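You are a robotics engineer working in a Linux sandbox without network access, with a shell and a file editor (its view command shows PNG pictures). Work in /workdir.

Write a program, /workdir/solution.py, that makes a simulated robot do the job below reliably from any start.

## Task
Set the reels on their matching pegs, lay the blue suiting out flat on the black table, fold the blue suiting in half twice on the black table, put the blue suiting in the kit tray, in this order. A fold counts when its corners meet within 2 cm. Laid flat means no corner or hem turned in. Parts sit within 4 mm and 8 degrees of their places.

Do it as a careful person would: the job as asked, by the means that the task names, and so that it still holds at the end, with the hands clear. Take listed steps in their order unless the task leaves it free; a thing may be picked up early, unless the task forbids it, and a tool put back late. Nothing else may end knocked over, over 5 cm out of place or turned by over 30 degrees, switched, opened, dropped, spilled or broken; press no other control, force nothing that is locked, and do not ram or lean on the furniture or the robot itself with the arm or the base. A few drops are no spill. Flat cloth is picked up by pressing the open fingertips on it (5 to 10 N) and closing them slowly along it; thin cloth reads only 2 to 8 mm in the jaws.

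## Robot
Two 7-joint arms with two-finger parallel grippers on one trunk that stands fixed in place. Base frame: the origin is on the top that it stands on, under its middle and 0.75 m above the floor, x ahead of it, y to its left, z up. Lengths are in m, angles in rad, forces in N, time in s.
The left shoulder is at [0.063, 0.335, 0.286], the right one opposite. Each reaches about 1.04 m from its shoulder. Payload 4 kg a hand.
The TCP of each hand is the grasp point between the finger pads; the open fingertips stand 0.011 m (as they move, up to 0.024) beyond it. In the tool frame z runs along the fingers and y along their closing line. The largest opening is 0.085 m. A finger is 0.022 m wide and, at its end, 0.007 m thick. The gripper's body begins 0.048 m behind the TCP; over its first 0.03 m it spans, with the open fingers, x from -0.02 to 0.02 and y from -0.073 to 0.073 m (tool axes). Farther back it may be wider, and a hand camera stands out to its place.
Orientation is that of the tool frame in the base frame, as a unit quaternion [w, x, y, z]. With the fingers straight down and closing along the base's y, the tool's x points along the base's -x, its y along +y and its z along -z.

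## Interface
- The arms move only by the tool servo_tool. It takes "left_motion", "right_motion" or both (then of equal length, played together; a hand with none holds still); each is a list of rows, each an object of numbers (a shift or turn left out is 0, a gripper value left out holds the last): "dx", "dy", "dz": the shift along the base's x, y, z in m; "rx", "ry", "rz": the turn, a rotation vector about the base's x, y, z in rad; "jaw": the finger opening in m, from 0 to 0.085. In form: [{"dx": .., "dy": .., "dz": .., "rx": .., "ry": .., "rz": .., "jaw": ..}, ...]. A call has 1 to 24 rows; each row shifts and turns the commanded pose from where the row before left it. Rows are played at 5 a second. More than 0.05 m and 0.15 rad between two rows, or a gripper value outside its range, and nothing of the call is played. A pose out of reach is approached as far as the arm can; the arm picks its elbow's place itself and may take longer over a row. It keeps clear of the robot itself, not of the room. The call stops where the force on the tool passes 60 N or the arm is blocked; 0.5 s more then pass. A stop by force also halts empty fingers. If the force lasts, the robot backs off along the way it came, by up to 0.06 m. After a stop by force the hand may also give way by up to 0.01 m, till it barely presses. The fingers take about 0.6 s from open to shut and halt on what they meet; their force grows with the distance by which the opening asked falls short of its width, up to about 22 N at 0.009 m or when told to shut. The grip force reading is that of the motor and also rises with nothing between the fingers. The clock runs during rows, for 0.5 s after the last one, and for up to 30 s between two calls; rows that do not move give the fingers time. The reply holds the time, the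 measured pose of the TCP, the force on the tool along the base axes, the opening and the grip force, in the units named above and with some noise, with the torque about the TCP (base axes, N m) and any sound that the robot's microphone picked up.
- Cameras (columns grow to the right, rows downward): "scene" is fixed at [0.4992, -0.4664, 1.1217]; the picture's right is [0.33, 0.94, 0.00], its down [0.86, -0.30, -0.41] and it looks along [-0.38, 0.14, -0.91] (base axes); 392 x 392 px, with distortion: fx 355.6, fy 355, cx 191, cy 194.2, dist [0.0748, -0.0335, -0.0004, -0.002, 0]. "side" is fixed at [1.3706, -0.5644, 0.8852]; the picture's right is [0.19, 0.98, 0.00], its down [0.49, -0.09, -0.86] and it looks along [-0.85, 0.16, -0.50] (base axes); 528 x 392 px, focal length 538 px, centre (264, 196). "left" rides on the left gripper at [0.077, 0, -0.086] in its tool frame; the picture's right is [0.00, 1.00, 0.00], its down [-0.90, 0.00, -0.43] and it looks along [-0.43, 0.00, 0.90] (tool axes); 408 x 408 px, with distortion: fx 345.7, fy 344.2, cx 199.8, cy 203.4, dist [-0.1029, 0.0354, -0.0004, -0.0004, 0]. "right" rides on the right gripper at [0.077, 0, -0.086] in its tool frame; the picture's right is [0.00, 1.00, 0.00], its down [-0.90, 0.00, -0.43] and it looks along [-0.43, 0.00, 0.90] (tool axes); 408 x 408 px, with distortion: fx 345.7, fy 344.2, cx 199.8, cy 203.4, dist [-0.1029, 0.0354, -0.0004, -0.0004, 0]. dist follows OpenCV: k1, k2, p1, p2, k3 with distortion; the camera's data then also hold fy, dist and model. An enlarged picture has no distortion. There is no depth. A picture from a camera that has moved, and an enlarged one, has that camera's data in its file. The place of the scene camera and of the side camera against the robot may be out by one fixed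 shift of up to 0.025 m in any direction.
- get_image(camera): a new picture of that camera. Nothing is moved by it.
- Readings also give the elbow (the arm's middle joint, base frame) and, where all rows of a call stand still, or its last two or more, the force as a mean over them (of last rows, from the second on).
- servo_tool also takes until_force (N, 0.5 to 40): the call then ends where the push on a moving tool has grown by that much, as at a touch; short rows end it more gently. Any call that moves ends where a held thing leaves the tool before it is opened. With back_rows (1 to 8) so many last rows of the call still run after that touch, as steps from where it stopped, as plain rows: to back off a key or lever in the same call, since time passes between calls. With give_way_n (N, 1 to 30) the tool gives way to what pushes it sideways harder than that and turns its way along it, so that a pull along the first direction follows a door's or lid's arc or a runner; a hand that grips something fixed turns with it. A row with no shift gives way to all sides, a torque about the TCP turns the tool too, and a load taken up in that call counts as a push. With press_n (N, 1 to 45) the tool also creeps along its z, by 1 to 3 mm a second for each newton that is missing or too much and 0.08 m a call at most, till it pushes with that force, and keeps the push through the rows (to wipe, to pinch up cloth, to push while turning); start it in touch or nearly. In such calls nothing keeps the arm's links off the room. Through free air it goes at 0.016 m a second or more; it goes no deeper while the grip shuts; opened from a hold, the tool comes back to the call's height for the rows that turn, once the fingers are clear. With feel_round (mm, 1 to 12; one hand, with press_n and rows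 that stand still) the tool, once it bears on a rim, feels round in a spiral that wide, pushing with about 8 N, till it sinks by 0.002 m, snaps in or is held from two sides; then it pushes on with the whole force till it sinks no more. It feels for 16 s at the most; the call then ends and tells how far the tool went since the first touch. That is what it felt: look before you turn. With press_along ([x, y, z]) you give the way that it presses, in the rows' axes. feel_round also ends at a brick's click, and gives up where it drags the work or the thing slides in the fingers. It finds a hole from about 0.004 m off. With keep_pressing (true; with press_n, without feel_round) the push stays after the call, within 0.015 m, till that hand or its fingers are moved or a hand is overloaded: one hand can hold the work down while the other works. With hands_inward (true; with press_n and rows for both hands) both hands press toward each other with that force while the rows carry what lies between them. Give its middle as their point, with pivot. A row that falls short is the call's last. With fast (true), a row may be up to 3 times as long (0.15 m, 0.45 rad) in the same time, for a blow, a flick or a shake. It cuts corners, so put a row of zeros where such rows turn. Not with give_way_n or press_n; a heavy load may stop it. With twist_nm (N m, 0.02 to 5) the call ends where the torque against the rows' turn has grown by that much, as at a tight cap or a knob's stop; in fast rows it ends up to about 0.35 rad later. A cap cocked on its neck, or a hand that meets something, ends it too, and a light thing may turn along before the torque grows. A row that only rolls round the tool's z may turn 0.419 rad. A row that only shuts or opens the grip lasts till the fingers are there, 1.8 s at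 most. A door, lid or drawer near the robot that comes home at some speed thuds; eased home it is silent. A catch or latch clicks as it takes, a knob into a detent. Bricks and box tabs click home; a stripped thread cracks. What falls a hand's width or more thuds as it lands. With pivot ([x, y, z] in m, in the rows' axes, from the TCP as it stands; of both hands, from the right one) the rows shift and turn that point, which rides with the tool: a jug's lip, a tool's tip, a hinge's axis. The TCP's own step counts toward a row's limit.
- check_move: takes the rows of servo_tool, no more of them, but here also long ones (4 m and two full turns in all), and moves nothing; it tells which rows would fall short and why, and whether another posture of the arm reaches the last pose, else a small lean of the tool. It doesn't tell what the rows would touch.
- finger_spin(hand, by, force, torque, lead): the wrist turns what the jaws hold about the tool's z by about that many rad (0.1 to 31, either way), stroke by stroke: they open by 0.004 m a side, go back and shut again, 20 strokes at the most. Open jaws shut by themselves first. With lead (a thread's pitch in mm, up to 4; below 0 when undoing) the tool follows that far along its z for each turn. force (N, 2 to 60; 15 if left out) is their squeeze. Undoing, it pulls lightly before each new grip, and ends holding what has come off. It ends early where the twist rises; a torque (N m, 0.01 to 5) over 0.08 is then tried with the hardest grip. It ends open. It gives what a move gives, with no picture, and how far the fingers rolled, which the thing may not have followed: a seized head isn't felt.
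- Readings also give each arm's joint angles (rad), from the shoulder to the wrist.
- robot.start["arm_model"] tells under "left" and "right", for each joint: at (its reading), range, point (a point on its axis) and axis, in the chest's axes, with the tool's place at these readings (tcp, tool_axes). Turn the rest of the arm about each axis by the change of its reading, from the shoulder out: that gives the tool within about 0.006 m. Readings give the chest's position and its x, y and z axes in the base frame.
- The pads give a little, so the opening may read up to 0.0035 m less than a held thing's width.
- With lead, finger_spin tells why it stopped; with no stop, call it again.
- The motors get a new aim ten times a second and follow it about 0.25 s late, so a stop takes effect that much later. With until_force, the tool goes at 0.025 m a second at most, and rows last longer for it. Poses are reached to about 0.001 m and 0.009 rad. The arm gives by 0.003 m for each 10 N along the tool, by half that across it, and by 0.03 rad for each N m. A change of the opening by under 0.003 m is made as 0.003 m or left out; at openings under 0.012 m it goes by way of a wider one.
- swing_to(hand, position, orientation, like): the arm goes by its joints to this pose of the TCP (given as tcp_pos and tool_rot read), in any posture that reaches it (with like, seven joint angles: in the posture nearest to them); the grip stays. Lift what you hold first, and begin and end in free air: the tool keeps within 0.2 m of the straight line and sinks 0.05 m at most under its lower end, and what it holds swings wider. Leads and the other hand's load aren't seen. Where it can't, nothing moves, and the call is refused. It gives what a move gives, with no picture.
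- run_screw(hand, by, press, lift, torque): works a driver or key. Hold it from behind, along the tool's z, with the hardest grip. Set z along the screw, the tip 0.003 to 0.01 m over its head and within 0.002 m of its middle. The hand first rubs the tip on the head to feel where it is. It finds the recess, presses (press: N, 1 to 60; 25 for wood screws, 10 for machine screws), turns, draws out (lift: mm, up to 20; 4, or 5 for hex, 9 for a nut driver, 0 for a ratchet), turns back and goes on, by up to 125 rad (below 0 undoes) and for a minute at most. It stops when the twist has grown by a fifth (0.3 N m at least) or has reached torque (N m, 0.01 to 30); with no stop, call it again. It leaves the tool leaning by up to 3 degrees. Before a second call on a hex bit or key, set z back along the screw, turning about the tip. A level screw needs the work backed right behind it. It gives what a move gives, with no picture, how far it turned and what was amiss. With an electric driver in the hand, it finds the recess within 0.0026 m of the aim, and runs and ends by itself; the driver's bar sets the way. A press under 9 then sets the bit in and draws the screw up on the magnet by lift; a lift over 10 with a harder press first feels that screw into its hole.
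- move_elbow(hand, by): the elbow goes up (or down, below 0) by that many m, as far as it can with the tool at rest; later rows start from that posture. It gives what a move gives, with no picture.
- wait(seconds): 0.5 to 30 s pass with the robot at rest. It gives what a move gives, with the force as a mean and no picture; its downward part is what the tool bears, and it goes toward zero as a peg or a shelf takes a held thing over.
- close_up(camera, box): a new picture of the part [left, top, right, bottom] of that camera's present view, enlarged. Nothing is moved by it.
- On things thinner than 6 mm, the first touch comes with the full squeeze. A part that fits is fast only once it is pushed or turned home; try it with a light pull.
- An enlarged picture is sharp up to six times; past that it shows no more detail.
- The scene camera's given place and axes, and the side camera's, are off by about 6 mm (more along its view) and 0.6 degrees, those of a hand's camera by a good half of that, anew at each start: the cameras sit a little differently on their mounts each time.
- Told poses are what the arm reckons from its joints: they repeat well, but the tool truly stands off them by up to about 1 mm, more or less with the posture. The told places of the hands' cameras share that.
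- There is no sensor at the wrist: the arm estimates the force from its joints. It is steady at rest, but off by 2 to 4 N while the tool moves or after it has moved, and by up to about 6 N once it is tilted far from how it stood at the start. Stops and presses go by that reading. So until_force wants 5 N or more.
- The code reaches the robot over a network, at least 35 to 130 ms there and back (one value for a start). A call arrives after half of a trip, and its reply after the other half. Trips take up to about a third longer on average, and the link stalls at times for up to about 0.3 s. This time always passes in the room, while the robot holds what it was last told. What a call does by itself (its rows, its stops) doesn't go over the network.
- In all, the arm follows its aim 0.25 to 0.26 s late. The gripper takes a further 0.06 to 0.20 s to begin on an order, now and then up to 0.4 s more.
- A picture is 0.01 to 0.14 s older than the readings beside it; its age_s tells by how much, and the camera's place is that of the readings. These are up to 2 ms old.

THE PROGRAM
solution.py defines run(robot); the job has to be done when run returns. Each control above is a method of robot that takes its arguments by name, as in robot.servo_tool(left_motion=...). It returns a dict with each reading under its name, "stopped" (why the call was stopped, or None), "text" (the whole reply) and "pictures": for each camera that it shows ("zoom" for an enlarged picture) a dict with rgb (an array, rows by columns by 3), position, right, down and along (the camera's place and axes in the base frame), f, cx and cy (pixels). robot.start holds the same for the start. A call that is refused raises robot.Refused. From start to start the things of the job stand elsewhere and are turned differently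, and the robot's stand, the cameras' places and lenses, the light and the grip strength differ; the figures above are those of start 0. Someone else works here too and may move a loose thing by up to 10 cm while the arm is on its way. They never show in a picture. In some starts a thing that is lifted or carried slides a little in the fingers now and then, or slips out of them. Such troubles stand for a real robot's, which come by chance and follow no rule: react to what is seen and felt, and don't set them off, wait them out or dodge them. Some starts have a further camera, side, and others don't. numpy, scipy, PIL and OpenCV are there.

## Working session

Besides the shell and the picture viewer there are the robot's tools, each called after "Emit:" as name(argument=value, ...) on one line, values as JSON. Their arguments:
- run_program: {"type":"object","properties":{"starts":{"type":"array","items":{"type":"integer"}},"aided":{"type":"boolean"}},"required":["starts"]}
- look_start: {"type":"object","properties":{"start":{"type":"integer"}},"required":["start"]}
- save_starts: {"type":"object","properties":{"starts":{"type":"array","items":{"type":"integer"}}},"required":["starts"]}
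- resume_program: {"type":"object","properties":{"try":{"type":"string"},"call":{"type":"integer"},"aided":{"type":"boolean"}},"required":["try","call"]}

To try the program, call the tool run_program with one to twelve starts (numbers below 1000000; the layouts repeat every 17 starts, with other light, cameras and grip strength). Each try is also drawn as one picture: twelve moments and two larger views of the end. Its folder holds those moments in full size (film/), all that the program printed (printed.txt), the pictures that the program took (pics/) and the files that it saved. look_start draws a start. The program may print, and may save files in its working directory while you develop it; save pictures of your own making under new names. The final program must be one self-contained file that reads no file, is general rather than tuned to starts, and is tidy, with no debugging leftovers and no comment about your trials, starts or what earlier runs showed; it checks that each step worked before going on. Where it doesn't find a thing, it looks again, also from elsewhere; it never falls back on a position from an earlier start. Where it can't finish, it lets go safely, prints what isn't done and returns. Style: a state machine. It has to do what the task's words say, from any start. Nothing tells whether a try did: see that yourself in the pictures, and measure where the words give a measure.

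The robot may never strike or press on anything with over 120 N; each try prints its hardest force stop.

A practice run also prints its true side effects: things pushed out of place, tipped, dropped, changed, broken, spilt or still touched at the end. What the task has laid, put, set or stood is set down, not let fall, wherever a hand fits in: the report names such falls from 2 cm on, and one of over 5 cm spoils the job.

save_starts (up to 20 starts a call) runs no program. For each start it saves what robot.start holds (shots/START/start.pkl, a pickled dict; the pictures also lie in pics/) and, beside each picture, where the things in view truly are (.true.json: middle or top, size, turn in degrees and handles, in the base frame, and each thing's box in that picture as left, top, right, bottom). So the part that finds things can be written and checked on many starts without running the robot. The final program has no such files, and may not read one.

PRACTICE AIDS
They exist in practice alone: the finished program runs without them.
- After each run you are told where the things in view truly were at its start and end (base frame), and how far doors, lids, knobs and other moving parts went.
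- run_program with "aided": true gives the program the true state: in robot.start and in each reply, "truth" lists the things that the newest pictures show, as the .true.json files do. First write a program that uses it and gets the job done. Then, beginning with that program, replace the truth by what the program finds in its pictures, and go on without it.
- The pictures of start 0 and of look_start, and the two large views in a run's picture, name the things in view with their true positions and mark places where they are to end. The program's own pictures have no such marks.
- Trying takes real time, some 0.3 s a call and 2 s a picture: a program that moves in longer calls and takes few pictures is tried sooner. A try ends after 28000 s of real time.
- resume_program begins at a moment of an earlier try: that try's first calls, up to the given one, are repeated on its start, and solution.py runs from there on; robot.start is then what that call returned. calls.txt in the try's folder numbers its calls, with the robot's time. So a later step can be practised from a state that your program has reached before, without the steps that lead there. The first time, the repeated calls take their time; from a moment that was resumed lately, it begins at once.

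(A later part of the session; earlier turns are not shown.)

```bash
cd /workdir; cat src/40_cloth_vision.py src/70_flat.py
```

```text
# ---------------------------------------------------------------- seeing the cloth

SPACING = 0.002  # between the points of an outline


def blueness(rgb):
    return (rgb[..., 2] - rgb[..., 0]) / (rgb[..., 2] + rgb[..., 0] + 16.0)


def cloth_mask(view):
    """The cloth's silhouette, or None. Colour ratios keep shadows out of it."""
    blue = blueness(blur(view.rgb, 0.9))
    smooth = blur(blue, 4)
    if view.seen.mean() < 0.1:
        return None
    ground, peak = np.percentile(smooth[view.seen], [35, 99])
    if peak - ground < 0.12:
        return None
    core = largest(opened((smooth > (ground + peak) / 2) & view.seen, 4))
    if core.sum() * view.step ** 2 < 0.004:
        return None
    around = grown(core, 25) & ~grown(core, 10) & view.seen
    ground = np.median(smooth[around]) if around.any() else ground
    level = ground + 0.45 * (np.percentile(blue[core], 60) - ground)
    mask = opened(closed((blue > level) & grown(core, 30) & view.seen, 3), 1)
    mask = ndimage.binary_fill_holes(largest(mask))
    # Chalk on the table shines through the cloth: bridge the bites that it takes out of the edge.
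    red = cv2.medianBlur(view.rgb[..., 0].astype(np.uint8), 7)
    backdrop = cv2.morphologyEx(red, cv2.MORPH_OPEN, np.ones((81, 81), np.uint8))
    chalk = opened((red > 1.6 * backdrop.astype(float) + 12) & (blur(blue, 2) < level), 3)
    patches, count = ndimage.label(grown(chalk, 14))
    for k in range(1, count + 1):
        patch = patches == k
        if (patch & mask).sum() > 100 and patch.sum() * view.step ** 2 < 0.014:
            hull = cv2.convexHull(cv2.findNonZero((patch & mask).astype(np.uint8)))
            mask = cv2.fillConvexPoly(mask.astype(np.uint8), hull, 1) > 0
    return ndimage.binary_fill_holes(mask)


class Cloth:
    """The cloth as seen from above: its outline (anticlockwise), and where that is hem or corner."""

    def __init__(self, view, mask):
        self.view, self.mask = view, mask
        self.area = mask.sum() * view.step ** 2
        self.centre = view.points(ndimage.center_of_mass(mask))
        self.cut_off = bool((mask & ~ndimage.binary_erosion(view.seen, iterations=4)).any())
        self.depth = (ndimage.distance_transform_edt(mask) - ndimage.distance_transform_edt(~mask)) * view.step
        self.outline = self.trace()
        self.stripes = self.stripe_field()
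        self.hem, self.corner, self.tips = self.read_outline()

    def trace(self):
        contours, _ = cv2.findContours(self.mask.astype(np.uint8), cv2.RETR_EXTERNAL, cv2.CHAIN_APPROX_NONE)
        line = self.view.points(max(contours, key=len)[:, 0, ::-1])
        line = ndimage.gaussian_filter1d(line, 1.5, axis=0, mode="wrap")
        if cv2.contourArea(line.astype(np.float32), oriented=True) < 0:
            line = line[::-1]
        line = np.vstack([line, line[:1]])
        run = np.r_[0, np.cumsum(np.linalg.norm(np.diff(line, axis=0), axis=1))]
        at = np.arange(0, run[-1], SPACING)
        return np.stack([np.interp(at, run, line[:, 0]), np.interp(at, run, line[:, 1])], 1)

    def stripe_field(self):
        """The stripes' direction as a complex number of twice its angle."""
        light = np.log(blur(self.view.rgb[..., :2].mean(-1), 0.8) + 8)
        gx, gy = np.gradient(light)
        square = -(gx + 1j * gy) ** 2 * (self.depth > 0.003)
        return (blur(square.real, 5) + 1j * blur(square.imag, 5)) / (blur(np.abs(square), 5) + 1e-9)

    def read_outline(self):
        """A hem runs along the stripes (+1) or straight across them (-1); two such meet squarely at a corner."""
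        z = self.outline @ [1, 1j]
        along = np.roll(z, -5) - np.roll(z, 5)
        along /= np.abs(along) + 1e-9
        inside = z + 0.008j * along
        stripes = self.view.sample(self.stripes, np.stack([inside.real, inside.imag], 1))
        match = stripes * np.conj(along) ** 2
        match = ndimage.uniform_filter1d(match.real, 5, mode="wrap") + 1j * ndimage.uniform_filter1d(match.imag, 5, mode="wrap")
        skew = np.abs(np.angle(match ** 2)) / 4
        hem = ramp(skew, deg(20), deg(9)) * ramp(np.abs(match), 0.3, 0.6) * np.sign(match.real)
        arms = ndimage.uniform_filter1d(hem, 17, mode="wrap")
        turn = np.angle((np.roll(z, -22) - np.roll(z, -6)) / (np.roll(z, 6) - np.roll(z, 22)))
        corner = np.sqrt(np.maximum(-np.roll(arms, 14) * np.roll(arms, -14), 0)) * ramp(np.abs(turn - math.pi / 2), deg(40), deg(15))
        bend = np.angle((np.roll(z, -10) - z) / (z - np.roll(z, 10)))
        tips = np.flatnonzero((bend == ndimage.maximum_filter1d(bend, 21, mode="wrap")) & (bend > deg(28)))
        return hem, ndimage.maximum_filter1d(corner, 7, mode="wrap"), tips

    def arc(self, i, j):
        """Indices of the outline from i on to j."""
        n = len(self.outline)
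        return np.arange(i, i + (j - i) % n + 1) % n

    def inset(self, points):
        return self.view.sample(self.depth, points)

    def edge_line(self, a, b, first, last, reach):
        """(normal, offset) of the outline where it runs within reach of a-b, from first to last along it."""
        along = unit(b - a)
        s, off = (self.outline - a) @ along, (self.outline - a) @ left_of(along)
        near = (s > first) & (s < last) & (np.abs(off) < reach)
        if near.sum() >= 10:
            vx, vy, px, py = cv2.fitLine((self.outline[near] * 1000).astype(np.float32), cv2.DIST_L1, 0, 0.01, 0.01).ravel()
            a, along = np.array([px, py]) / 1000.0, np.array([vx, vy], float)
        return left_of(along), left_of(along) @ a

    def quad(self):
        """Four corners, anticlockwise, where straight lines laid on the four sides meet."""
        corners = cv2.boxPoints(cv2.minAreaRect((self.outline * 1000).astype(np.float32))) / 1000.0
        corners = corners[np.argsort([bearing(c - corners.mean(0)) for c in corners])].astype(float)
        for reach in (0.03, 0.012, 0.006):
            lines = [self.edge_line(a, b, 0.015, np.linalg.norm(b - a) - 0.015, reach) for a, b in zip(corners, np.roll(corners, -1, 0))]
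            corners = np.array([crossing(m, n) for m, n in zip(lines[-1:] + lines[:-1], lines)])
        return corners

    def sharp_corners(self):
        """The quad's corners, placed by the hems right beside them."""
        quad = self.quad()
        return np.array([crossing(*(self.edge_line(c, quad[(k + side) % 4], 0.008, 0.045, 0.014) for side in (-1, 1))) for k, c in enumerate(quad)])


def crossing(line, other):
    return np.linalg.lstsq([line[0], other[0]], [line[1], other[1]], rcond=None)[0]


def table_edge(view, axis, low, high):
    """Where, between low and high along x (axis 0) or y (1), the dark table ends; or None."""
    light = np.log(blur(view.rgb, 1.0) + 12)
    valid = ndimage.binary_erosion(view.seen & (blueness(blur(view.rgb, 3)) < 0.22), iterations=3)
    change = np.linalg.norm(np.gradient(light, axis=axis), axis=-1) * valid
    strength = np.percentile(change, 80, axis=1 - axis)
    ticks = view.origin[axis] + np.arange(len(strength)) * view.step
    strength[(ticks < low) | (ticks > high)] = 0
    return ticks[np.argmax(strength)] if strength.max() > 0.07 else None


def sides_of(corners):
    return np.linalg.norm(np.roll(corners, -1, 0) - corners, axis=1)


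def rim_of(corners):
    return np.concatenate([np.linspace(a, b, 40) for a, b in zip(corners, np.roll(corners, -1, 0))])


def shape_faults(cloth, corners):
    """How far the silhouette strays from four straight sides, and how far those are from square."""
    missing = -cloth.inset(rim_of(corners)).min()
    outside = max(((a - cloth.outline) @ left_of(unit(b - a))).max() for a, b in zip(corners, np.roll(corners, -1, 0)))
    diagonals = np.linalg.norm(corners[:2] - corners[2:], axis=1)
    return missing, outside, abs(diagonals[0] - diagonals[1])



# ---------------------------------------------------------------- laying the cloth flat

SIDE = 0.297  # of the square cloth
PINCH = 0.044  # the opening with which cloth is pinched up
LOOK_HEIGHT = 0.52
LOOKOUTS = [(0.18, -0.70), (0.05, -0.82), (0.24, -0.5), (0.24, -0.1), (0.24, 0.12), (-0.15, -0.7)]
LEFT_WAIT = pose((0.40, -0.27), 0.2, deg(85), deg(35))
LEFT_LINE = -0.485  # the y along which the left hand lays the cloth


class Table:
    """The front edge and the right end of the table, as far as they have been seen."""

    def __init__(self):
        self.fronts, self.ends = [], []

    def note(self, view):
        for found, edge in ((self.fronts, table_edge(view, 0, 0.3, 0.46)), (self.ends, table_edge(view, 1, -1.1, -0.82))):
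            found += [] if edge is None else [edge]

    @property
    def front(self):
        if not self.fronts:
            raise Trouble("the table's edge doesn't show")
        return np.median(self.fronts) - 0.006

    def margin(self, points):
        """How far inside the edges points lie."""
        end = np.median(self.ends) + 0.006 if self.ends else -np.inf
        return np.minimum(self.front - points[..., 0], points[..., 1] - end)


def pinch_spot(cloth, table, tip, yaw):
    """The place nearest to a tip at which both open fingertips stand on the cloth, or None."""
    ticks = np.arange(-0.07, 0.071, 0.002)
    spots = tip + np.stack(np.meshgrid(ticks, ticks), -1).reshape(-1, 2)
    feet = spots + np.array([[(PINCH / 2 + 0.003) * a * left_of(heading(yaw)) + 0.013 * b * heading(yaw)] for a in (-1, 1) for b in (-1, 1)])
    off_cloth = np.maximum(0.005 - cloth.inset(feet), 0).mean(0)
    cost = np.linalg.norm(spots - tip, axis=1) + 6 * off_cloth + (table.margin(feet).min(0) < 0.006)
    return spots[cost.argmin()] if cost.min() < 0.075 else None


class Pair:
    """Two tips of the outline by which the hands could spread the cloth, and how much they promise."""

    def __init__(self, cloth, table, i, j):
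        self.tips = cloth.outline[[i, j]]
        self.span = np.linalg.norm(self.tips[0] - self.tips[1])
        self.yaw = bearing(self.tips[0] - self.tips[1])
        arc = min(cloth.arc(i, j), cloth.arc(j, i), key=len)
        line = cloth.outline[arc]
        free = table.margin(line) > 0.004
        self.hem = max(np.maximum(way * cloth.hem[arc] * free, 0).mean() for way in (-1, 1))
        self.corners = cloth.corner[[i, j]] * (table.margin(self.tips) > 0.004)
        bulge = np.abs((line - self.tips[0]) @ left_of(heading(self.yaw))).max()
        hem_length = min(self.hem * len(arc) * SPACING, SIDE) * ramp(bulge, 0.09, 0.03)
        self.score = hem_length + 0.05 * self.corners.sum() + 0.5 * min(self.span, SIDE) - 0.5 * bulge - 4 * max(self.span - SIDE - 0.02, 0)
        self.whole = self.corners.min() > 0.5 and self.hem > 0.75 and abs(self.span - SIDE) < 0.03


class FlatStates:
    """Both hands spread the cloth, again and again by the best pair of tips, till it lies flat."""

    def view_cloth(self, spot, size=0.52, yaw=0.0):
        """The cloth as the right hand's camera sees it from over a spot, or None."""
        rig = self.rig
        eye = np.array([min(spot[0], 0.25), spot[1]])
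        rig.travel({"right": rig.camera_pose(eye, LOOK_HEIGHT, yaw)}, height=0.2, jaw=0.085, strict=False)
        rig.untwist("right")
        view = TopView(rig.close_up("right", [*spot, 0.0], size), spot, size + 0.06)
        self.table.note(view)
        mask = cloth_mask(view)
        return None if mask is None else Cloth(view, mask)

    def see_cloth(self, size=0.5):
        rig = self.rig
        if np.linalg.norm((rig.pose("left") - LEFT_WAIT)[:3]) > 0.01:
            rig.travel({"left": LEFT_WAIT}, height=0.15, jaw=PINCH, strict=False)
        for spot in [self.cloth_at] + LOOKOUTS:
            for _ in range(3):
                cloth = self.view_cloth(spot, size, 0.0 if spot[1] < -0.4 else deg(100))
                size = 0.56
                if cloth is None:
                    break
                self.cloth_at = spot = cloth.centre
                if not cloth.cut_off:
                    return cloth
        raise Trouble("the suiting doesn't show")

    def base_clearance(self, spot, yaw):
        """How far from the right arm's base a hand passes that leans from a spot toward yaw."""
        return (self.rig.base["right"] - spot) @ left_of(heading(yaw))

    def left_leans(self, spot, wanted):
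        """(yaw, tilt), the best first, with which the left hand gets to a spot past the right arm's base.

        The less it leans, the better it pinches."""
        rig, leans = self.rig, []
        for tilt in np.radians([22, 30, 38, 46]):
            for yaw in np.radians(np.arange(50, 131, 8)):
                wrist = np.r_[spot, 0.03] - HAND_LENGTH * tool_axes(pose(spot, 0, yaw, tilt))[:, 2]
                if np.linalg.norm(wrist - rig.shoulder["left"]) < ARM_LENGTH - 0.005 and self.base_clearance(spot, yaw) > 0.112:
                    leans.append((yaw, tilt))
        return sorted(leans, key=lambda lean: abs(lean[0] - wanted) + 1.5 * lean[1])

    def holds_for(self, cloth, pair):
        """{hand: pose} for pinching a pair of tips, or None if the hands don't get there."""
        right = pinch_spot(cloth, self.table, pair.tips[1], pair.yaw)
        near = pinch_spot(cloth, self.table, pair.tips[0], deg(90))
        if right is None or near is None or np.linalg.norm(right - self.rig.base["right"]) < 0.24:
            return None
        for yaw, tilt in self.left_leans(near, pair.yaw)[:6]:
            left = pinch_spot(cloth, self.table, pair.tips[0], yaw)
            if left is not None and np.linalg.norm(left - right) > 0.11:
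                holds = {"left": pose(left, 0.025, yaw, tilt), "right": pose(right, 0.025, pair.yaw)}
                if self.rig.reaches({h: [p + UP, p] for h, p in holds.items()}, PINCH):
                    return holds
        return None

    def judge_spread(self):
        """Looks at the cloth and chooses what brings it nearer to lying flat."""
        self.fallback = self.judge_spread
        self.cloth = cloth = self.see_cloth()
        note('cloth', cloth=cloth)
        corners = cloth.quad()
        sides, faults = sides_of(corners), shape_faults(cloth, corners)
        say('  quad', r3(sides), r3(faults), 'area', r3(cloth.area / SIDE ** 2, 3), 'margin', r3(self.table.margin(cloth.outline).min()))
        hangs_over = self.table.margin(cloth.outline).min() < -0.003
        if faults[0] < 0.012 and faults[1] < 0.009 and not hangs_over and sides.min() > 0.281 and cloth.area > 0.94 * SIDE ** 2:
            say('  FLAT')
            return self.fold_square
        pairs = [Pair(cloth, self.table, i, j) for i in cloth.tips for j in cloth.tips if i != j]
        if self.pair and self.pair.whole and cloth.area > 0.85 * SIDE ** 2:  # a fault that hanging leaves has to be stretched out
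            fault = min(rim_of(corners), key=lambda point: cloth.inset([point])[0])
            for pair in (p for p in pairs if clearance(p.tips, [fault]) < 0.05):
                pair.score, pair.whole = pair.score + 0.25, False
        pairs = sorted((p for p in pairs if p.span > 0.14 and deg(15) < p.yaw < deg(165)), key=lambda p: -p.score)
        promising = self.spreads == 0 or cloth.area > 0.38 * SIDE ** 2 and (self.spreads or 0) < 5
        for pair in pairs[:12] if promising else []:
            self.pair, self.holds = pair, self.holds_for(cloth, pair)
            if self.holds and pair.score > 0.03:
                say('  pair', 'score', r3(pair.score), 'hem', r3(pair.hem, 2), r3(pair.corners, 1), pair.whole, 'best', r3(pairs[0].score), 'left', r3(self.holds['left'][:2]), r3(np.degrees(self.holds['left'][3:5]), 0))
                note('holds', holds=self.holds)
                return self.spread
        return self.pull_open

    def pull_open(self):
        """The right hand lifts the best corner and draws it to where the left hand can join in."""
        rig, cloth, self.spreads, self.pair = self.rig, self.cloth, 0, None
        tip = cloth.outline[max(cloth.tips, key=lambda i: cloth.corner[i] + 3 * np.linalg.norm(cloth.outline[i] - cloth.centre))]
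        near = cloth.outline[np.linalg.norm(cloth.outline - tip, axis=1) < 0.05]
        start, end = np.array([0.06, -0.84]), np.array([self.table.front - 0.075, LEFT_LINE + 0.035])
        outward = bearing(tip - near.mean(0))
        turn = nearest_turn(bearing(end - start) - outward, 0.0)
        yaw = nearest_turn(outward + math.pi / 2, deg(80) - turn / 2, math.pi)
        spot = pinch_spot(cloth, self.table, tip, yaw)
        if spot is None:
            spot = cloth.view.points(np.unravel_index(cloth.depth.argmax(), cloth.depth.shape))
        note('holds', holds={'right': pose(spot, 0, yaw)})
        say('  pull', rig.pinch({"right": pose(spot, 0.025, yaw)}, PINCH))
        rig.move({"right": [pose((spot + cloth.centre) / 2, 0.12, yaw), pose(start, 0.22, yaw + turn)]}, step=0.04)
        rig.move({"right": [pose(start + 0.9 * (end - start), 0.05, yaw + turn), pose(end, 0.033, yaw + turn)]}, step=0.03)
        rig.let_go(["right"], 0.012 * unit(end - start))
        self.cloth_at = end + 0.4 * (start - end)
        return self.judge_spread

    def spread(self):
        """Lifts the cloth by two tips, draws it taut and lays it toward the table's front edge.

        Held corners would curl under on the table, so they are let go just at the edge."""
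        rig, pair = self.rig, self.pair
        self.spreads = (self.spreads or 0) + 1
        gaps = rig.pinch(self.holds, PINCH)
        span = np.linalg.norm(self.holds["left"][:2] - self.holds["right"][:2])
        whole = pair.whole and max(gaps) < 0.0028

        def way(*stations):
            return {"left": [pose((x, LEFT_LINE), z, np.interp(x, [0.13, 0.28], [deg(64), deg(88)]), deg(45)) for x, z in stations],
                    "right": [pose((x, LEFT_LINE - span), z, deg(90)) for x, z in stations]}

        span = span + (SIDE - 0.009 - pair.span if whole else -0.005)
        rig.move(way((0.2, 0.2), (0.17, 0.33)), step=0.035)
        for _ in range(0 if whole else 2):
            taut = rig.shift(["right"], [0, -0.072, 0], rows=24, until_force=5)
            span = rig.pose("left")[1] - rig.pose("right")[1] - 0.008 * taut
            if taut:
                break
        say('  spread', r3(gaps, 4), 'span', r3(span), whole, 't', rig.now['time'])
        rig.move(way((0.13, 0.33), (0.13, 0.3)), step=0.02)
        reach = self.table.front + 0.018 + 0.03  # x + z stays the same, so the cloth is neither dragged nor pleated
        rig.move(way((0.13, 0.285), (0.145, reach - 0.145), (0.28, reach - 0.28), (reach - 0.03, 0.03)), step=0.02)
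        rig.let_go(["right"], (0.0, 0.0))
        self.cloth_at = np.array([0.24, LEFT_LINE - SIDE / 2 + 0.02])
        return self.draw_back

    def draw_back(self):
        """The right hand pins the cloth before the left lets go, so it can't slide off, and draws it back."""
        rig = self.rig
        cloth = self.view_cloth(self.cloth_at)
        if cloth is not None: note('cloth', cloth=cloth)
        if cloth is None or cloth.area < 0.3 * SIDE ** 2:
            raise Trouble("too little of the suiting lies on the table")
        rear_x = max(cloth.outline[np.abs(cloth.outline[:, 1] - cloth.centre[1] - side) < 0.005, 0].min(initial=cloth.centre[0]) for side in (-0.035, 0.035))
        start = np.array([rear_x + 0.024, cloth.centre[1]])
        rear = [i for i in cloth.tips if cloth.corner[i] > 0.5 and cloth.outline[i, 0] < start[0] + 0.02]
        square = len(rear) == 2 and np.ptp(cloth.outline[rear, 1]) > SIDE - 0.02
        if square:
            by = np.array([self.table.front - 0.01 - SIDE, LEFT_LINE + 0.02]) - cloth.outline[rear].max(0)
        else:
            by = np.array([min(self.table.front - SIDE + 0.005 - cloth.outline[:, 0].min(), -0.03), 0.0])
        say('  back', square, r3(by))
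        rig.pin("right", start, 0.0, 0.07)
        rig.shift(HANDS, [0.035, 0, 0], rows=3)
        rig.let_go(["left"], (0.0, 0.0))
        rig.slide("right", by - [0.035, 0])
        self.cloth_at = cloth.centre + by
        return self.judge_spread
```

```bash
cd /workdir; cat src/80_fold.py src/90_job.py dev/hook.py dev/x11.py
```

```text
# ---------------------------------------------------------------- folding, and into the tray

HALF = SIDE / 2
FOLDED = 0.145  # what a side measures when it is folded in half
LEFT_PARK = pose((0.36, 0.28), 0.22, deg(120))


def squared_up(corners, towards):
    """A quad's corners, anticlockwise from the one that is rearmost and rightmost along a direction."""
    return np.roll(corners, -np.argmin(corners @ (towards + left_of(towards))), axis=0)


class FoldStates:
    """Cloth is folded by pinching it on the fold line, lifting it so the halves hang, and laying it down."""

    def fold_way(self, y, yaw, tilt, farther):
        """A hand's poses for laying a fold. The table's edge sweeps the hems back, so none gets under."""
        stations = [(-0.01, 0.19), (0.045, 0.18), (0.045, 0.035), (-0.136 - farther, 0.033)]
        return [pose((self.table.front + x, y), z, yaw, tilt) for x, z in stations]

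    def fold(self, corners, inset, line, farther):
        """Both hands fold a quad's rear half onto its front half."""
        rig = self.rig
        middles = {"left": corners[2:].mean(0), "right": corners[:2].mean(0)}
        yaw = bearing(middles["left"] - middles["right"])
        spots = {h: middles[h] + inset * inward * heading(yaw) for h, inward in zip(HANDS, (-1, 1))}
        span = np.linalg.norm(spots["left"] - spots["right"]) - 0.003
        lean = self.lean(span)
        for skew, tilt in np.radians([(skew, tilt) for skew in (0, -6, -12) for tilt in (31, 38, 45)]):
            holds = {"left": pose(spots["left"], 0.025, yaw + skew, tilt), "right": pose(spots["right"], 0.025, yaw, lean)}
            ways = {"left": self.fold_way(line, deg(90) + skew, tilt, farther), "right": self.fold_way(line - span, deg(90), lean, farther)}
            if self.base_clearance(spots["left"], yaw + skew) > 0.118 and rig.reaches({h: [p + UP, p, p + UP, *ways[h]] for h, p in holds.items()}, PINCH):
                break
        else:
            say('no holds', rig.now['text'][:300])
            raise Trouble("the hands don't reach the fold line")
        say('fold', r3(math.degrees(yaw), 1), r3(math.degrees(skew), 0), r3(math.degrees(tilt), 0), rig.pinch(holds, PINCH, force=9.0), rig.now['time'])
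        truth('pinched')
        rig.move({h: [holds[h] + UP, np.r_[holds[h][:2], 0.19, holds[h][3:]], ways[h][0]] for h in holds}, step=0.03)
        truth('hang')
        rig.move({h: ways[h][1:] for h in holds}, step=0.022)
        truth('laid')
        rig.let_go(HANDS, (-0.012, 0.0))
        self.cloth_at = np.array([self.table.front - 0.085 - farther, line - span / 2])

    def lean(self, span):
        return 0.0 if span > 0.15 else deg(-10)

    def fold_square(self):
        """The first fold. A second look, from the far side, tells how the camera sits on the hand."""
        rig = self.rig
        other = self.view_cloth(self.cloth_at, 0.46, deg(175))
        if other is None or np.linalg.norm(other.centre - self.cloth.centre) > 0.025:
            return self.judge_spread
        sightings = [[(c.view.picture, np.r_[corner, 0.0]) for corner in squared_up(c.sharp_corners(), heading(0))] for c in (self.cloth, other)]
        mount = fit_mount(list(zip(*sightings)))
        rig.mount["right"] = rig.mount["right"] + mount
        corners = np.mean([[on_level(remounted(p, mount), project(p, c), 0.0) for p, c in s] for s in sightings], axis=0)
        truth('flat', corners)
        self.done = 2
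        self.fold(corners, 0.025, -0.44, 0.025)
        return self.judge_strip

    def judge_strip(self):
        self.fallback = self.judge_strip
        self.cloth = cloth = self.see_cloth(0.42)
        note('cloth', cloth=cloth)
        corners = squared_up(cloth.sharp_corners(), heading(0))
        truth('strip', corners)
        sides, faults = sides_of(corners), shape_faults(cloth, cloth.quad())
        say('  strip', r3(sides), r3(faults), r3(cloth.area / SIDE ** 2))
        widths, lengths = np.sort(sides).reshape(2, 2)
        if np.abs(widths - FOLDED).max() > 0.008 or lengths.min() < 0.282 or max(faults[:2]) > 0.011:
            return self.unfold
        along = corners[1] + corners[2] - corners[0] - corners[3]
        placed = sides[0] > sides[1] and abs(bearing(along)) < deg(8) and np.linalg.norm(corners.mean(0) - self.strip_place()) < 0.025
        return self.fold_strip if placed else self.turn_strip

    def strip_place(self):
        return np.array([self.table.front - HALF - 0.003, -0.54])

    def turn_strip(self):
        """Turns the strip to lie along x, since the left hand only gets there closing along x."""
        rig = self.rig
        corners = self.cloth.quad()
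        along = nearest_turn(bearing(max(corners - np.roll(corners, 1, 0), key=np.linalg.norm)), deg(45), math.pi)
        self.cloth_at = self.strip_place()
        rig.pin("right", corners.mean(0), along + math.pi / 2, 0.085)
        rig.slide("right", self.cloth_at - corners.mean(0), -along)
        return self.judge_strip

    def fold_strip(self):
        self.fold(squared_up(self.cloth.sharp_corners(), heading(0)), 0.02, -0.44, 0.03)
        return self.judge_packet

    def is_packet(self, cloth):
        corners = squared_up(cloth.quad(), heading(0))
        sides, faults = sides_of(corners), shape_faults(cloth, corners)
        truth('packet', corners)
        say('  packet', r3(sides), r3(faults), r3(cloth.area / SIDE ** 2), 't', self.rig.now['time'])
        return np.abs(sides - FOLDED).max() < 0.014 and max(faults[:2]) < 0.013

    def judge_packet(self):
        self.fallback = self.judge_packet
        self.cloth = self.see_cloth(0.3)
        note('cloth', cloth=self.cloth)
        if not self.is_packet(self.cloth):
            return self.unfold
        self.done = 3
        study(self)
        return self.stow_packet

    def unfold(self):
        """A fold whose corners don't meet is opened again."""
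        self.done, self.fallback = 1, self.judge_spread
        return self.pull_open

    def tray_way(self):
        """The right hand's poses for laying the packet in over a wall, which sweeps the hems back."""
        tray, stations = self.tray, [(-0.025, 0.2), (-0.025, 0.165), (0.02, 0.152), (0.06, 0.122), (0.11, 0.075), (0.155, 0.043), (0.18, 0.038)]
        for way in sorted((tray.out, tray.along, -tray.along), key=lambda w: w[0]):
            for shy in (0.0, 0.012, 0.024):
                wall = tray.bed + shy * unit(tray.bed - self.rig.base["right"]) - 0.112 * way
                poses = [pose(wall + s * way, z, nearest_turn(bearing(way) + math.pi / 2, deg(230))) for s, z in stations]
                if self.rig.reaches({"right": self.rig.route("right", poses[0], 0.2) + poses[1:] + [poses[-1] + [*(0.02 * way), 0.05, 0, 0, 0]]}):
                    say('  way', r3(way), shy)
                    return poses, way
        raise Trouble("the hand doesn't reach into the tray")

    def stow_packet(self):
        """Takes the packet by its folded edge, which holds all layers, and lays it in the tray."""
        rig = self.rig
        corners = squared_up(self.cloth.quad(), heading(0))
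        out = -left_of(unit(corners[0] - corners[3]))
        rig.travel({"left": LEFT_PARK}, height=0.2, strict=False)
        hold = pose((corners[0] + corners[3]) / 2 - 0.009 * out, 0.025, nearest_turn(bearing(out) + math.pi / 2, deg(270)))
        say('stow', rig.pinch({"right": hold}, 0.042, -0.021 * out), rig.now['time'])
        truth('pinched')
        rig.move({"right": [hold + [*(-0.05 * out), 0.06, 0, 0, 0], hold + [*(-0.09 * out), 0.19, 0, 0, 0]]}, step=0.025)
        truth('hang')
        self.cloth_at = self.tray.bed
        rig.travel({"right": pose(self.tray.bed + [0.09, 0.05], 0.3, deg(270))}, height=0.2, step=0.03)
        tray = find_tray(rig.picture("right"), self.tray.centre, 0.6)
        say('  tray', tray and r3(tray.bed), r3(self.tray.bed))
        if tray is not None and np.linalg.norm(tray.bed - self.tray.bed) > 0.012:
            self.tray = tray
        poses, way = self.tray_way()
        rig.move({"right": poses[:2]}, step=0.025)
        truth('carried')
        rig.move({"right": poses[2:]}, step=0.018)
        truth('laid')
        rig.let_go(["right"], 0.008 * way)
        return self.judge_tray

    def judge_tray(self):
        self.cloth = cloth = self.view_cloth(self.tray.bed, 0.34, deg(200))
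        truth('tray')
        if cloth is not None:
            note('cloth', cloth=cloth)
            self.is_packet(cloth)
            say('  in tray', r3(self.tray.local(cloth.quad())))
        study(self)
        self.done = 4
        return None


# ---------------------------------------------------------------- the job

STEPS = ["set the reels on their pegs", "lay the suiting flat", "fold it twice", "put it in the tray"]
MOST_VISITS = 30  # of any one state
TIME_LIMIT = 3000.0


class Job(ReelStates, FlatStates, FoldStates):
    """Each state is a method that does one step, checks it and returns the next state."""

    def __init__(self, robot):
        self.rig, self.visits = Rig(robot), Counter()
        self.done = 0  # how many of the steps hold
        self.fallback = self.locate_tray  # where to go on from after trouble
        self.tray = self.discs = self.held = None
        self.reels = {}
        self.table, self.cloth_at = Table(), LOOKOUTS[0]
        self.cloth = self.pair = self.holds = None
        self.spreads = None  # since the cloth was last pulled open

    def run(self):
        state = self.fallback
        while state is not None:
            self.visits[state.__name__] += 1
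            if self.visits[state.__name__] > MOST_VISITS or self.rig.now["time"] > TIME_LIMIT:
                break
            try:
                state = state()
            except Trouble as trouble:
                print(f"{state.__name__}: {trouble}")
                state = self.recover
        print("not done: " + "; ".join(STEPS[self.done:]) if STEPS[self.done:] else "done")

    def recover(self):
        rig = self.rig
        if self.held:
            self.put_reel_back()
        holding = [h for h in HANDS if ONE_PLY < rig.gap(h) < 0.012]
        if holding and max(rig.pose(h)[2] - 0.06 + (rig.pose(h)[0] > 0.34) for h in holding) > 0:
            ways = {"left": [(0.17, -0.52, 0.28), (0.29, -0.44, 0.035)], "right": [(0.08, -0.8, 0.28), (0.28, -0.66, 0.035)]}
            rig.move({h: [np.r_[p, rig.pose(h)[3:]] for p in [(*rig.pose(h)[:2], 0.28), *ways[h]]] for h in holding}, step=0.03, strict=False)
        rig.play({h: [{"jaw": PINCH}] for h in HANDS})
        rig.rise(HANDS, 0.1)
        return self.fallback

    def reels_done(self):
        self.done = 1
        return self.judge_spread


def run(robot):
    Job(robot).run()


# ---- dev hook
import pickle, time as _time
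LOG, PICS, TRUTH = [], [], {}
def r3(v, n=3): return np.round(np.asarray(v, float), n).tolist()
def say(*a):
    LOG.append(' '.join(str(x) for x in a))
    open('log.txt', 'w').write('\n'.join(LOG) + '\n')
def dump(): pickle.dump(PICS, open('log.pkl', 'wb'))
_init, _call = Rig.__init__, Rig.call
def init(self, robot):
    if 'arm_model' not in robot.start:
        robot.start.update({k: v for k, v in robot.wait(seconds=0.5).items() if k != 'pictures'})
        robot.start['arm_model'] = {'left': {'point': [[0.06, 0.33, -0.1283], [0.0627, 0.3347, 0.0]]}, 'right': {'point': [[0.06, -0.33, -0.1283], [0.0569, -0.3344, 0.0]]}}
        robot.start['pictures'] = {}
    self.ncalls = 0
    for t in robot.start.get('truth') or []: TRUTH[t['name'] + ('_top' if 'top' in t else '')] = t
    _init(self, robot)
def call(self, tool, **kw):
    self.ncalls += 1
    r = _call(self, tool, **kw)
    for t in r.get('truth') or []: TRUTH[t['name'] + ('_top' if 'top' in t else '')] = t
    if tool in ('get_image', 'close_up'):
        PICS.append(dict(cam=kw['camera'], pic=r['pictures'][kw['camera'] if tool == 'get_image' else 'zoom'], truth=r.get('truth'), tag=getattr(self, 'tag', ''), n=self.ncalls,
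                         tcp={h: (self.now[h + '_tcp_pos'], self.now[h + '_tool_rot'], self.now[h + '_finger_gap']) for h in HANDS}))
    return r
Rig.__init__, Rig.call = init, call
def note(kind, **kw):
    if kind == 'cloth':
        c = kw['cloth']; t = TRUTH.get('blue suiting', {})
        say('look %d' % (len(PICS) - 1), 'open', t.get('lies_open'), 'top', t.get('top_z'), np.round(np.array(t.get('own_corners', [])) * 1000).astype(int).tolist())
        PICS[-1]['cloth'] = dict(outline=c.outline, hem=c.hem, corner=c.corner, tips=c.tips, centre=c.centre)
    else:
        PICS[-1].update(kw)
def truth(tag, quad=None):
    t = TRUTH.get('blue suiting')
    if not t: return
    C = np.array(t['own_corners']) * 1000
    d = np.linalg.norm(C[:, None] - C[None], axis=-1)
    extra = ''
    if tag == 'flat':
        m = C[:, :2].mean(0); truth.order = [int(np.argmin(np.linalg.norm(C[:, :2] - q * 1000, axis=1))) for q in quad]
        extra = 'seen-true %s' % np.round(quad * 1000 - C[truth.order, :2]).astype(int).tolist()
    C = C[getattr(truth, 'order', [0, 1, 2, 3])]
    if tag in ('strip', 'laid', 'hang'): extra = 'R %s L %s' % ((C[1] - C[0]).round().astype(int).tolist(), (C[2] - C[3]).round().astype(int).tolist())
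    if d.max() < 90: extra = 'rel %s max %d' % ((C - C.mean(0)).round().astype(int).tolist(), d.max())
    say('   T', tag, C.round().astype(int).tolist(), 'open', t.get('lies_open'), 'top', t.get('top_z'), extra)
def study(job):
    """extra looks at the open corner of a packet"""
    rig = job.rig
    if job.cloth is None: return
    c = squared_up(job.cloth.quad(), heading(0))
    yaw = rig.pose('right')[3]
    try:
        rig.tag = 'study'
        rig.close_up('right', [*c[1], 0.004], 0.16)
        rig.travel({'right': pose(c[1] + [0.05, -0.03], 0.15, deg(160), 0.0)}, height=0.15, strict=False)
        rig.close_up('right', [*c[1], 0.004], 0.12)
    except Trouble as t: say('study', t)
    rig.tag = ''
def TC(): return np.array(TRUTH['blue suiting']['own_corners'])
def spreadmax():
    C = TC(); return np.linalg.norm(C[:, None] - C[None], axis=-1).max()
def strip_err():
    C = TC()[truth.order]; return max(np.linalg.norm(C[0] - C[1]), np.linalg.norm(C[2] - C[3]))
def frame(job):
    job.cloth = cloth = job.see_cloth(0.32); note('cloth', cloth=cloth); job.is_packet(cloth)
    q = cloth.quad(); c = TC()[:, :2].mean(0)
    k = int(np.argmin(np.linalg.norm(q - c, axis=1))); q = np.roll(q, 1 - k, 0)   # q[1] = open corner
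    return q, c
def vjog(job, q, c, end=0.045):
    rig = job.rig; out = unit(q[1] - q[3]); yaw = nearest_turn(bearing(out), deg(135), math.pi)
    rig.pin('right', c - 0.019 * out, yaw, 0.085)
    J = np.linspace(0.085, end, 2 + int((0.085 - end) / 0.005))
    rig.play({'right': [{'jaw': float(b), 'dz': float(touch_height(0, b) - touch_height(0, a)), 'rz': 0.001 * (-1) ** k} for k, (a, b) in enumerate(zip(J, J[1:]))] + [{'rz': 0.001}] * 2}, press_n=6)
    truth('v-in'); say('  gap', rig.gap('right'))
    if end > 0:
        rig.play({'right': [{'jaw': 0.075}, {'dz': 0.01}, {'dz': 0.04}]}); truth('V')
    return out, yaw
def sjog(job, q, c, pinned):
    rig = job.rig
    ex, ey = unit(q[1] - q[0] + q[2] - q[3]), unit(q[1] - q[2] + q[0] - q[3])
    if pinned:
        spot = q[3] + 0.02 * (ex + ey); yaw, tilt = job.left_leans(spot, deg(80))[2]
        p = pose(spot, touch_height(tilt) + 0.002, yaw, max(tilt, deg(35)))
        rig.travel({'left': p + [0, 0, 0.02, 0, 0, 0]}, height=0.075, jaw=0.0); rig.move({'left': [p]}, step=0.006)
        rig.play({'left': [{'jaw': 0.0}] * 2}, press_n=6, press_along=[0, 0, -1])
    for name, n, t in (('Y', ey, ex), ('X', ex, ey)):
        c = TC()[:, :2].mean(0)
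        rig.pin('right', c - 0.022 * t + 0.029 * n, nearest_turn(bearing(n) + math.pi / 2, deg(50), math.pi))
        rig.play({'right': [{'dx': float(-0.004 * n[0]), 'dy': float(-0.004 * n[1])}] * 8}, press_n=5)
        truth(name + '-in')
        rig.play({'right': [{'dx': float(0.01 * n[0]), 'dy': float(0.01 * n[1]), 'dz': 0.002}, {'dz': 0.04}]}); truth(name + ('pin' if pinned else ''))
    if pinned: rig.rise(['left'], 0.1); truth('unpinned')
def edge_transfer(job, q, c):
    rig = job.rig; out = -left_of(unit(q[0] - q[3]))
    hold = pose((q[0] + q[3]) / 2 - 0.009 * out, 0.025, nearest_turn(bearing(out) + math.pi / 2, deg(90)))
    say('edge grip', rig.pinch({"right": hold}, 0.042, -0.021 * out)); truth('pinched')
    rig.move({"right": [hold + [*(-0.05 * out), 0.06, 0, 0, 0], hold + [*(-0.09 * out), 0.19, 0, 0, 0]]}, step=0.025); truth('hang')
    rig.move({'right': job.fold_way(-0.53, deg(90), 0.0, 0.035)}, step=0.022); truth('laid')
    rig.let_go(['right'], (-0.008, 0)); job.cloth_at = np.array([0.26, -0.53])
def corner_transfer(job, q, c):
    rig = job.rig
    out, yaw = vjog(job, q, c, 0.0)
    rig.shift(['right'], [0, 0, 0.014], rows=2); say('corner grip', rig.gap('right')); truth('pinched')
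    p = rig.pose('right')
    rig.move({'right': [p + [*(-0.04 * out), 0.07, 0, 0, 0], p + [*(-0.1 * out), 0.2, 0, 0, 0]]}, step=0.025); truth('hang')
    rig.picture('left')
    s = np.array([0.17, -0.57])
    rig.move({'right': [pose(s + d * out, z, yaw) for d, z in [(0, 0.23), (0.01, 0.2), (0.05, 0.165), (0.2, 0.035)]]}, step=0.018); truth('laid')
    rig.play({'right': [{'jaw': 0.03}, {'jaw': 0.05}, {'dz': 0.02}, {'dz': 0.04}]}); truth('released')
    job.cloth_at = s + 0.12 * out
def experiments(self):
    job = self; odd = job.odd
    job.done = 3
    q, c = frame(job)
    if spreadmax() > 0.06: raise SystemExit
    steps = ['V', 'S', 'E', 'P', 'C'] if job.second else ['S', 'V', 'E', 'V', 'C']
    for s in steps:
        say('== step', s)
        try: {'V': lambda: vjog(job, q, c), 'S': lambda: sjog(job, q, c, False), 'P': lambda: sjog(job, q, c, True), 'E': lambda: edge_transfer(job, q, c), 'C': lambda: corner_transfer(job, q, c)}[s]()
        except Trouble as t: say('trouble', t); job.recover()
        q, c = frame(job)
    raise SystemExit
def rehang(job):
    rig = job.rig; q = squared_up(job.cloth.sharp_corners(), heading(0)); along = unit(q[3] - q[0]); yaw = bearing(along); out = left_of(along)
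    lean = job.lean(0.3)
    holds = {'left': pose(q[3] - 0.025 * along - 0.009 * out, 0.025, yaw, deg(31)), 'right': pose(q[0] + 0.025 * along - 0.009 * out, 0.025, yaw, lean)}
    span = np.linalg.norm(q[3] - q[0]) - 0.053
    say('rehang', rig.pinch(holds, 0.042, -0.021 * out)); truth('pinched')
    ways = {'left': job.fold_way(-0.44, deg(90), deg(31), 0.025), 'right': job.fold_way(-0.44 - span, deg(90), lean, 0.025)}
    rig.move({h: [holds[h] + [0.05, 0, 0.06, 0, 0, 0], ways[h][0]] for h in HANDS}, step=0.03); truth('hang')
    rig.move({h: ways[h][1:] for h in HANDS}, step=0.022); truth('laid')
    rig.let_go(HANDS, (-0.012, 0.0))
def run(robot):
    global TIME_LIMIT, LOOKOUTS
    TIME_LIMIT = 380; LOOKOUTS = LOOKOUTS[:2]
    job = Job(robot); job.fallback = job.judge_spread
    h = int(abs(robot.start['right_tcp_pos'][0] * 7919 + robot.start['left_tcp_pos'][1] * 104729) * 10)
    job.odd, job.second = h % 2, (h // 2) % 2
    say('variant lean', job.odd, 'order', job.second)
    Job.lean = lambda self, span: deg(-25) if self.odd else (0.0 if span > 0.15 else deg(-10))
    Job.judge_packet = experiments
    js = Job.judge_strip
    def judge_strip(self):
        nxt = js(self); s = sides_of(squared_up(self.cloth.quad(), heading(0)))
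        say('  verdict', nxt.__name__, 'true', r3(strip_err()))
        if s[0] < s[1] and strip_err() > 0.013 and self.visits['rehang'] < 2:
            self.visits['rehang'] += 1; rehang(self); return self.judge_strip
        if strip_err() > 0.03: raise SystemExit
        return self.turn_strip if s[0] < s[1] else self.fold_strip
    Job.judge_strip = judge_strip
    try: job.run()
    except SystemExit: pass
    finally:
        say(dict(job.visits), job.rig.now['time'])
        dump()
```

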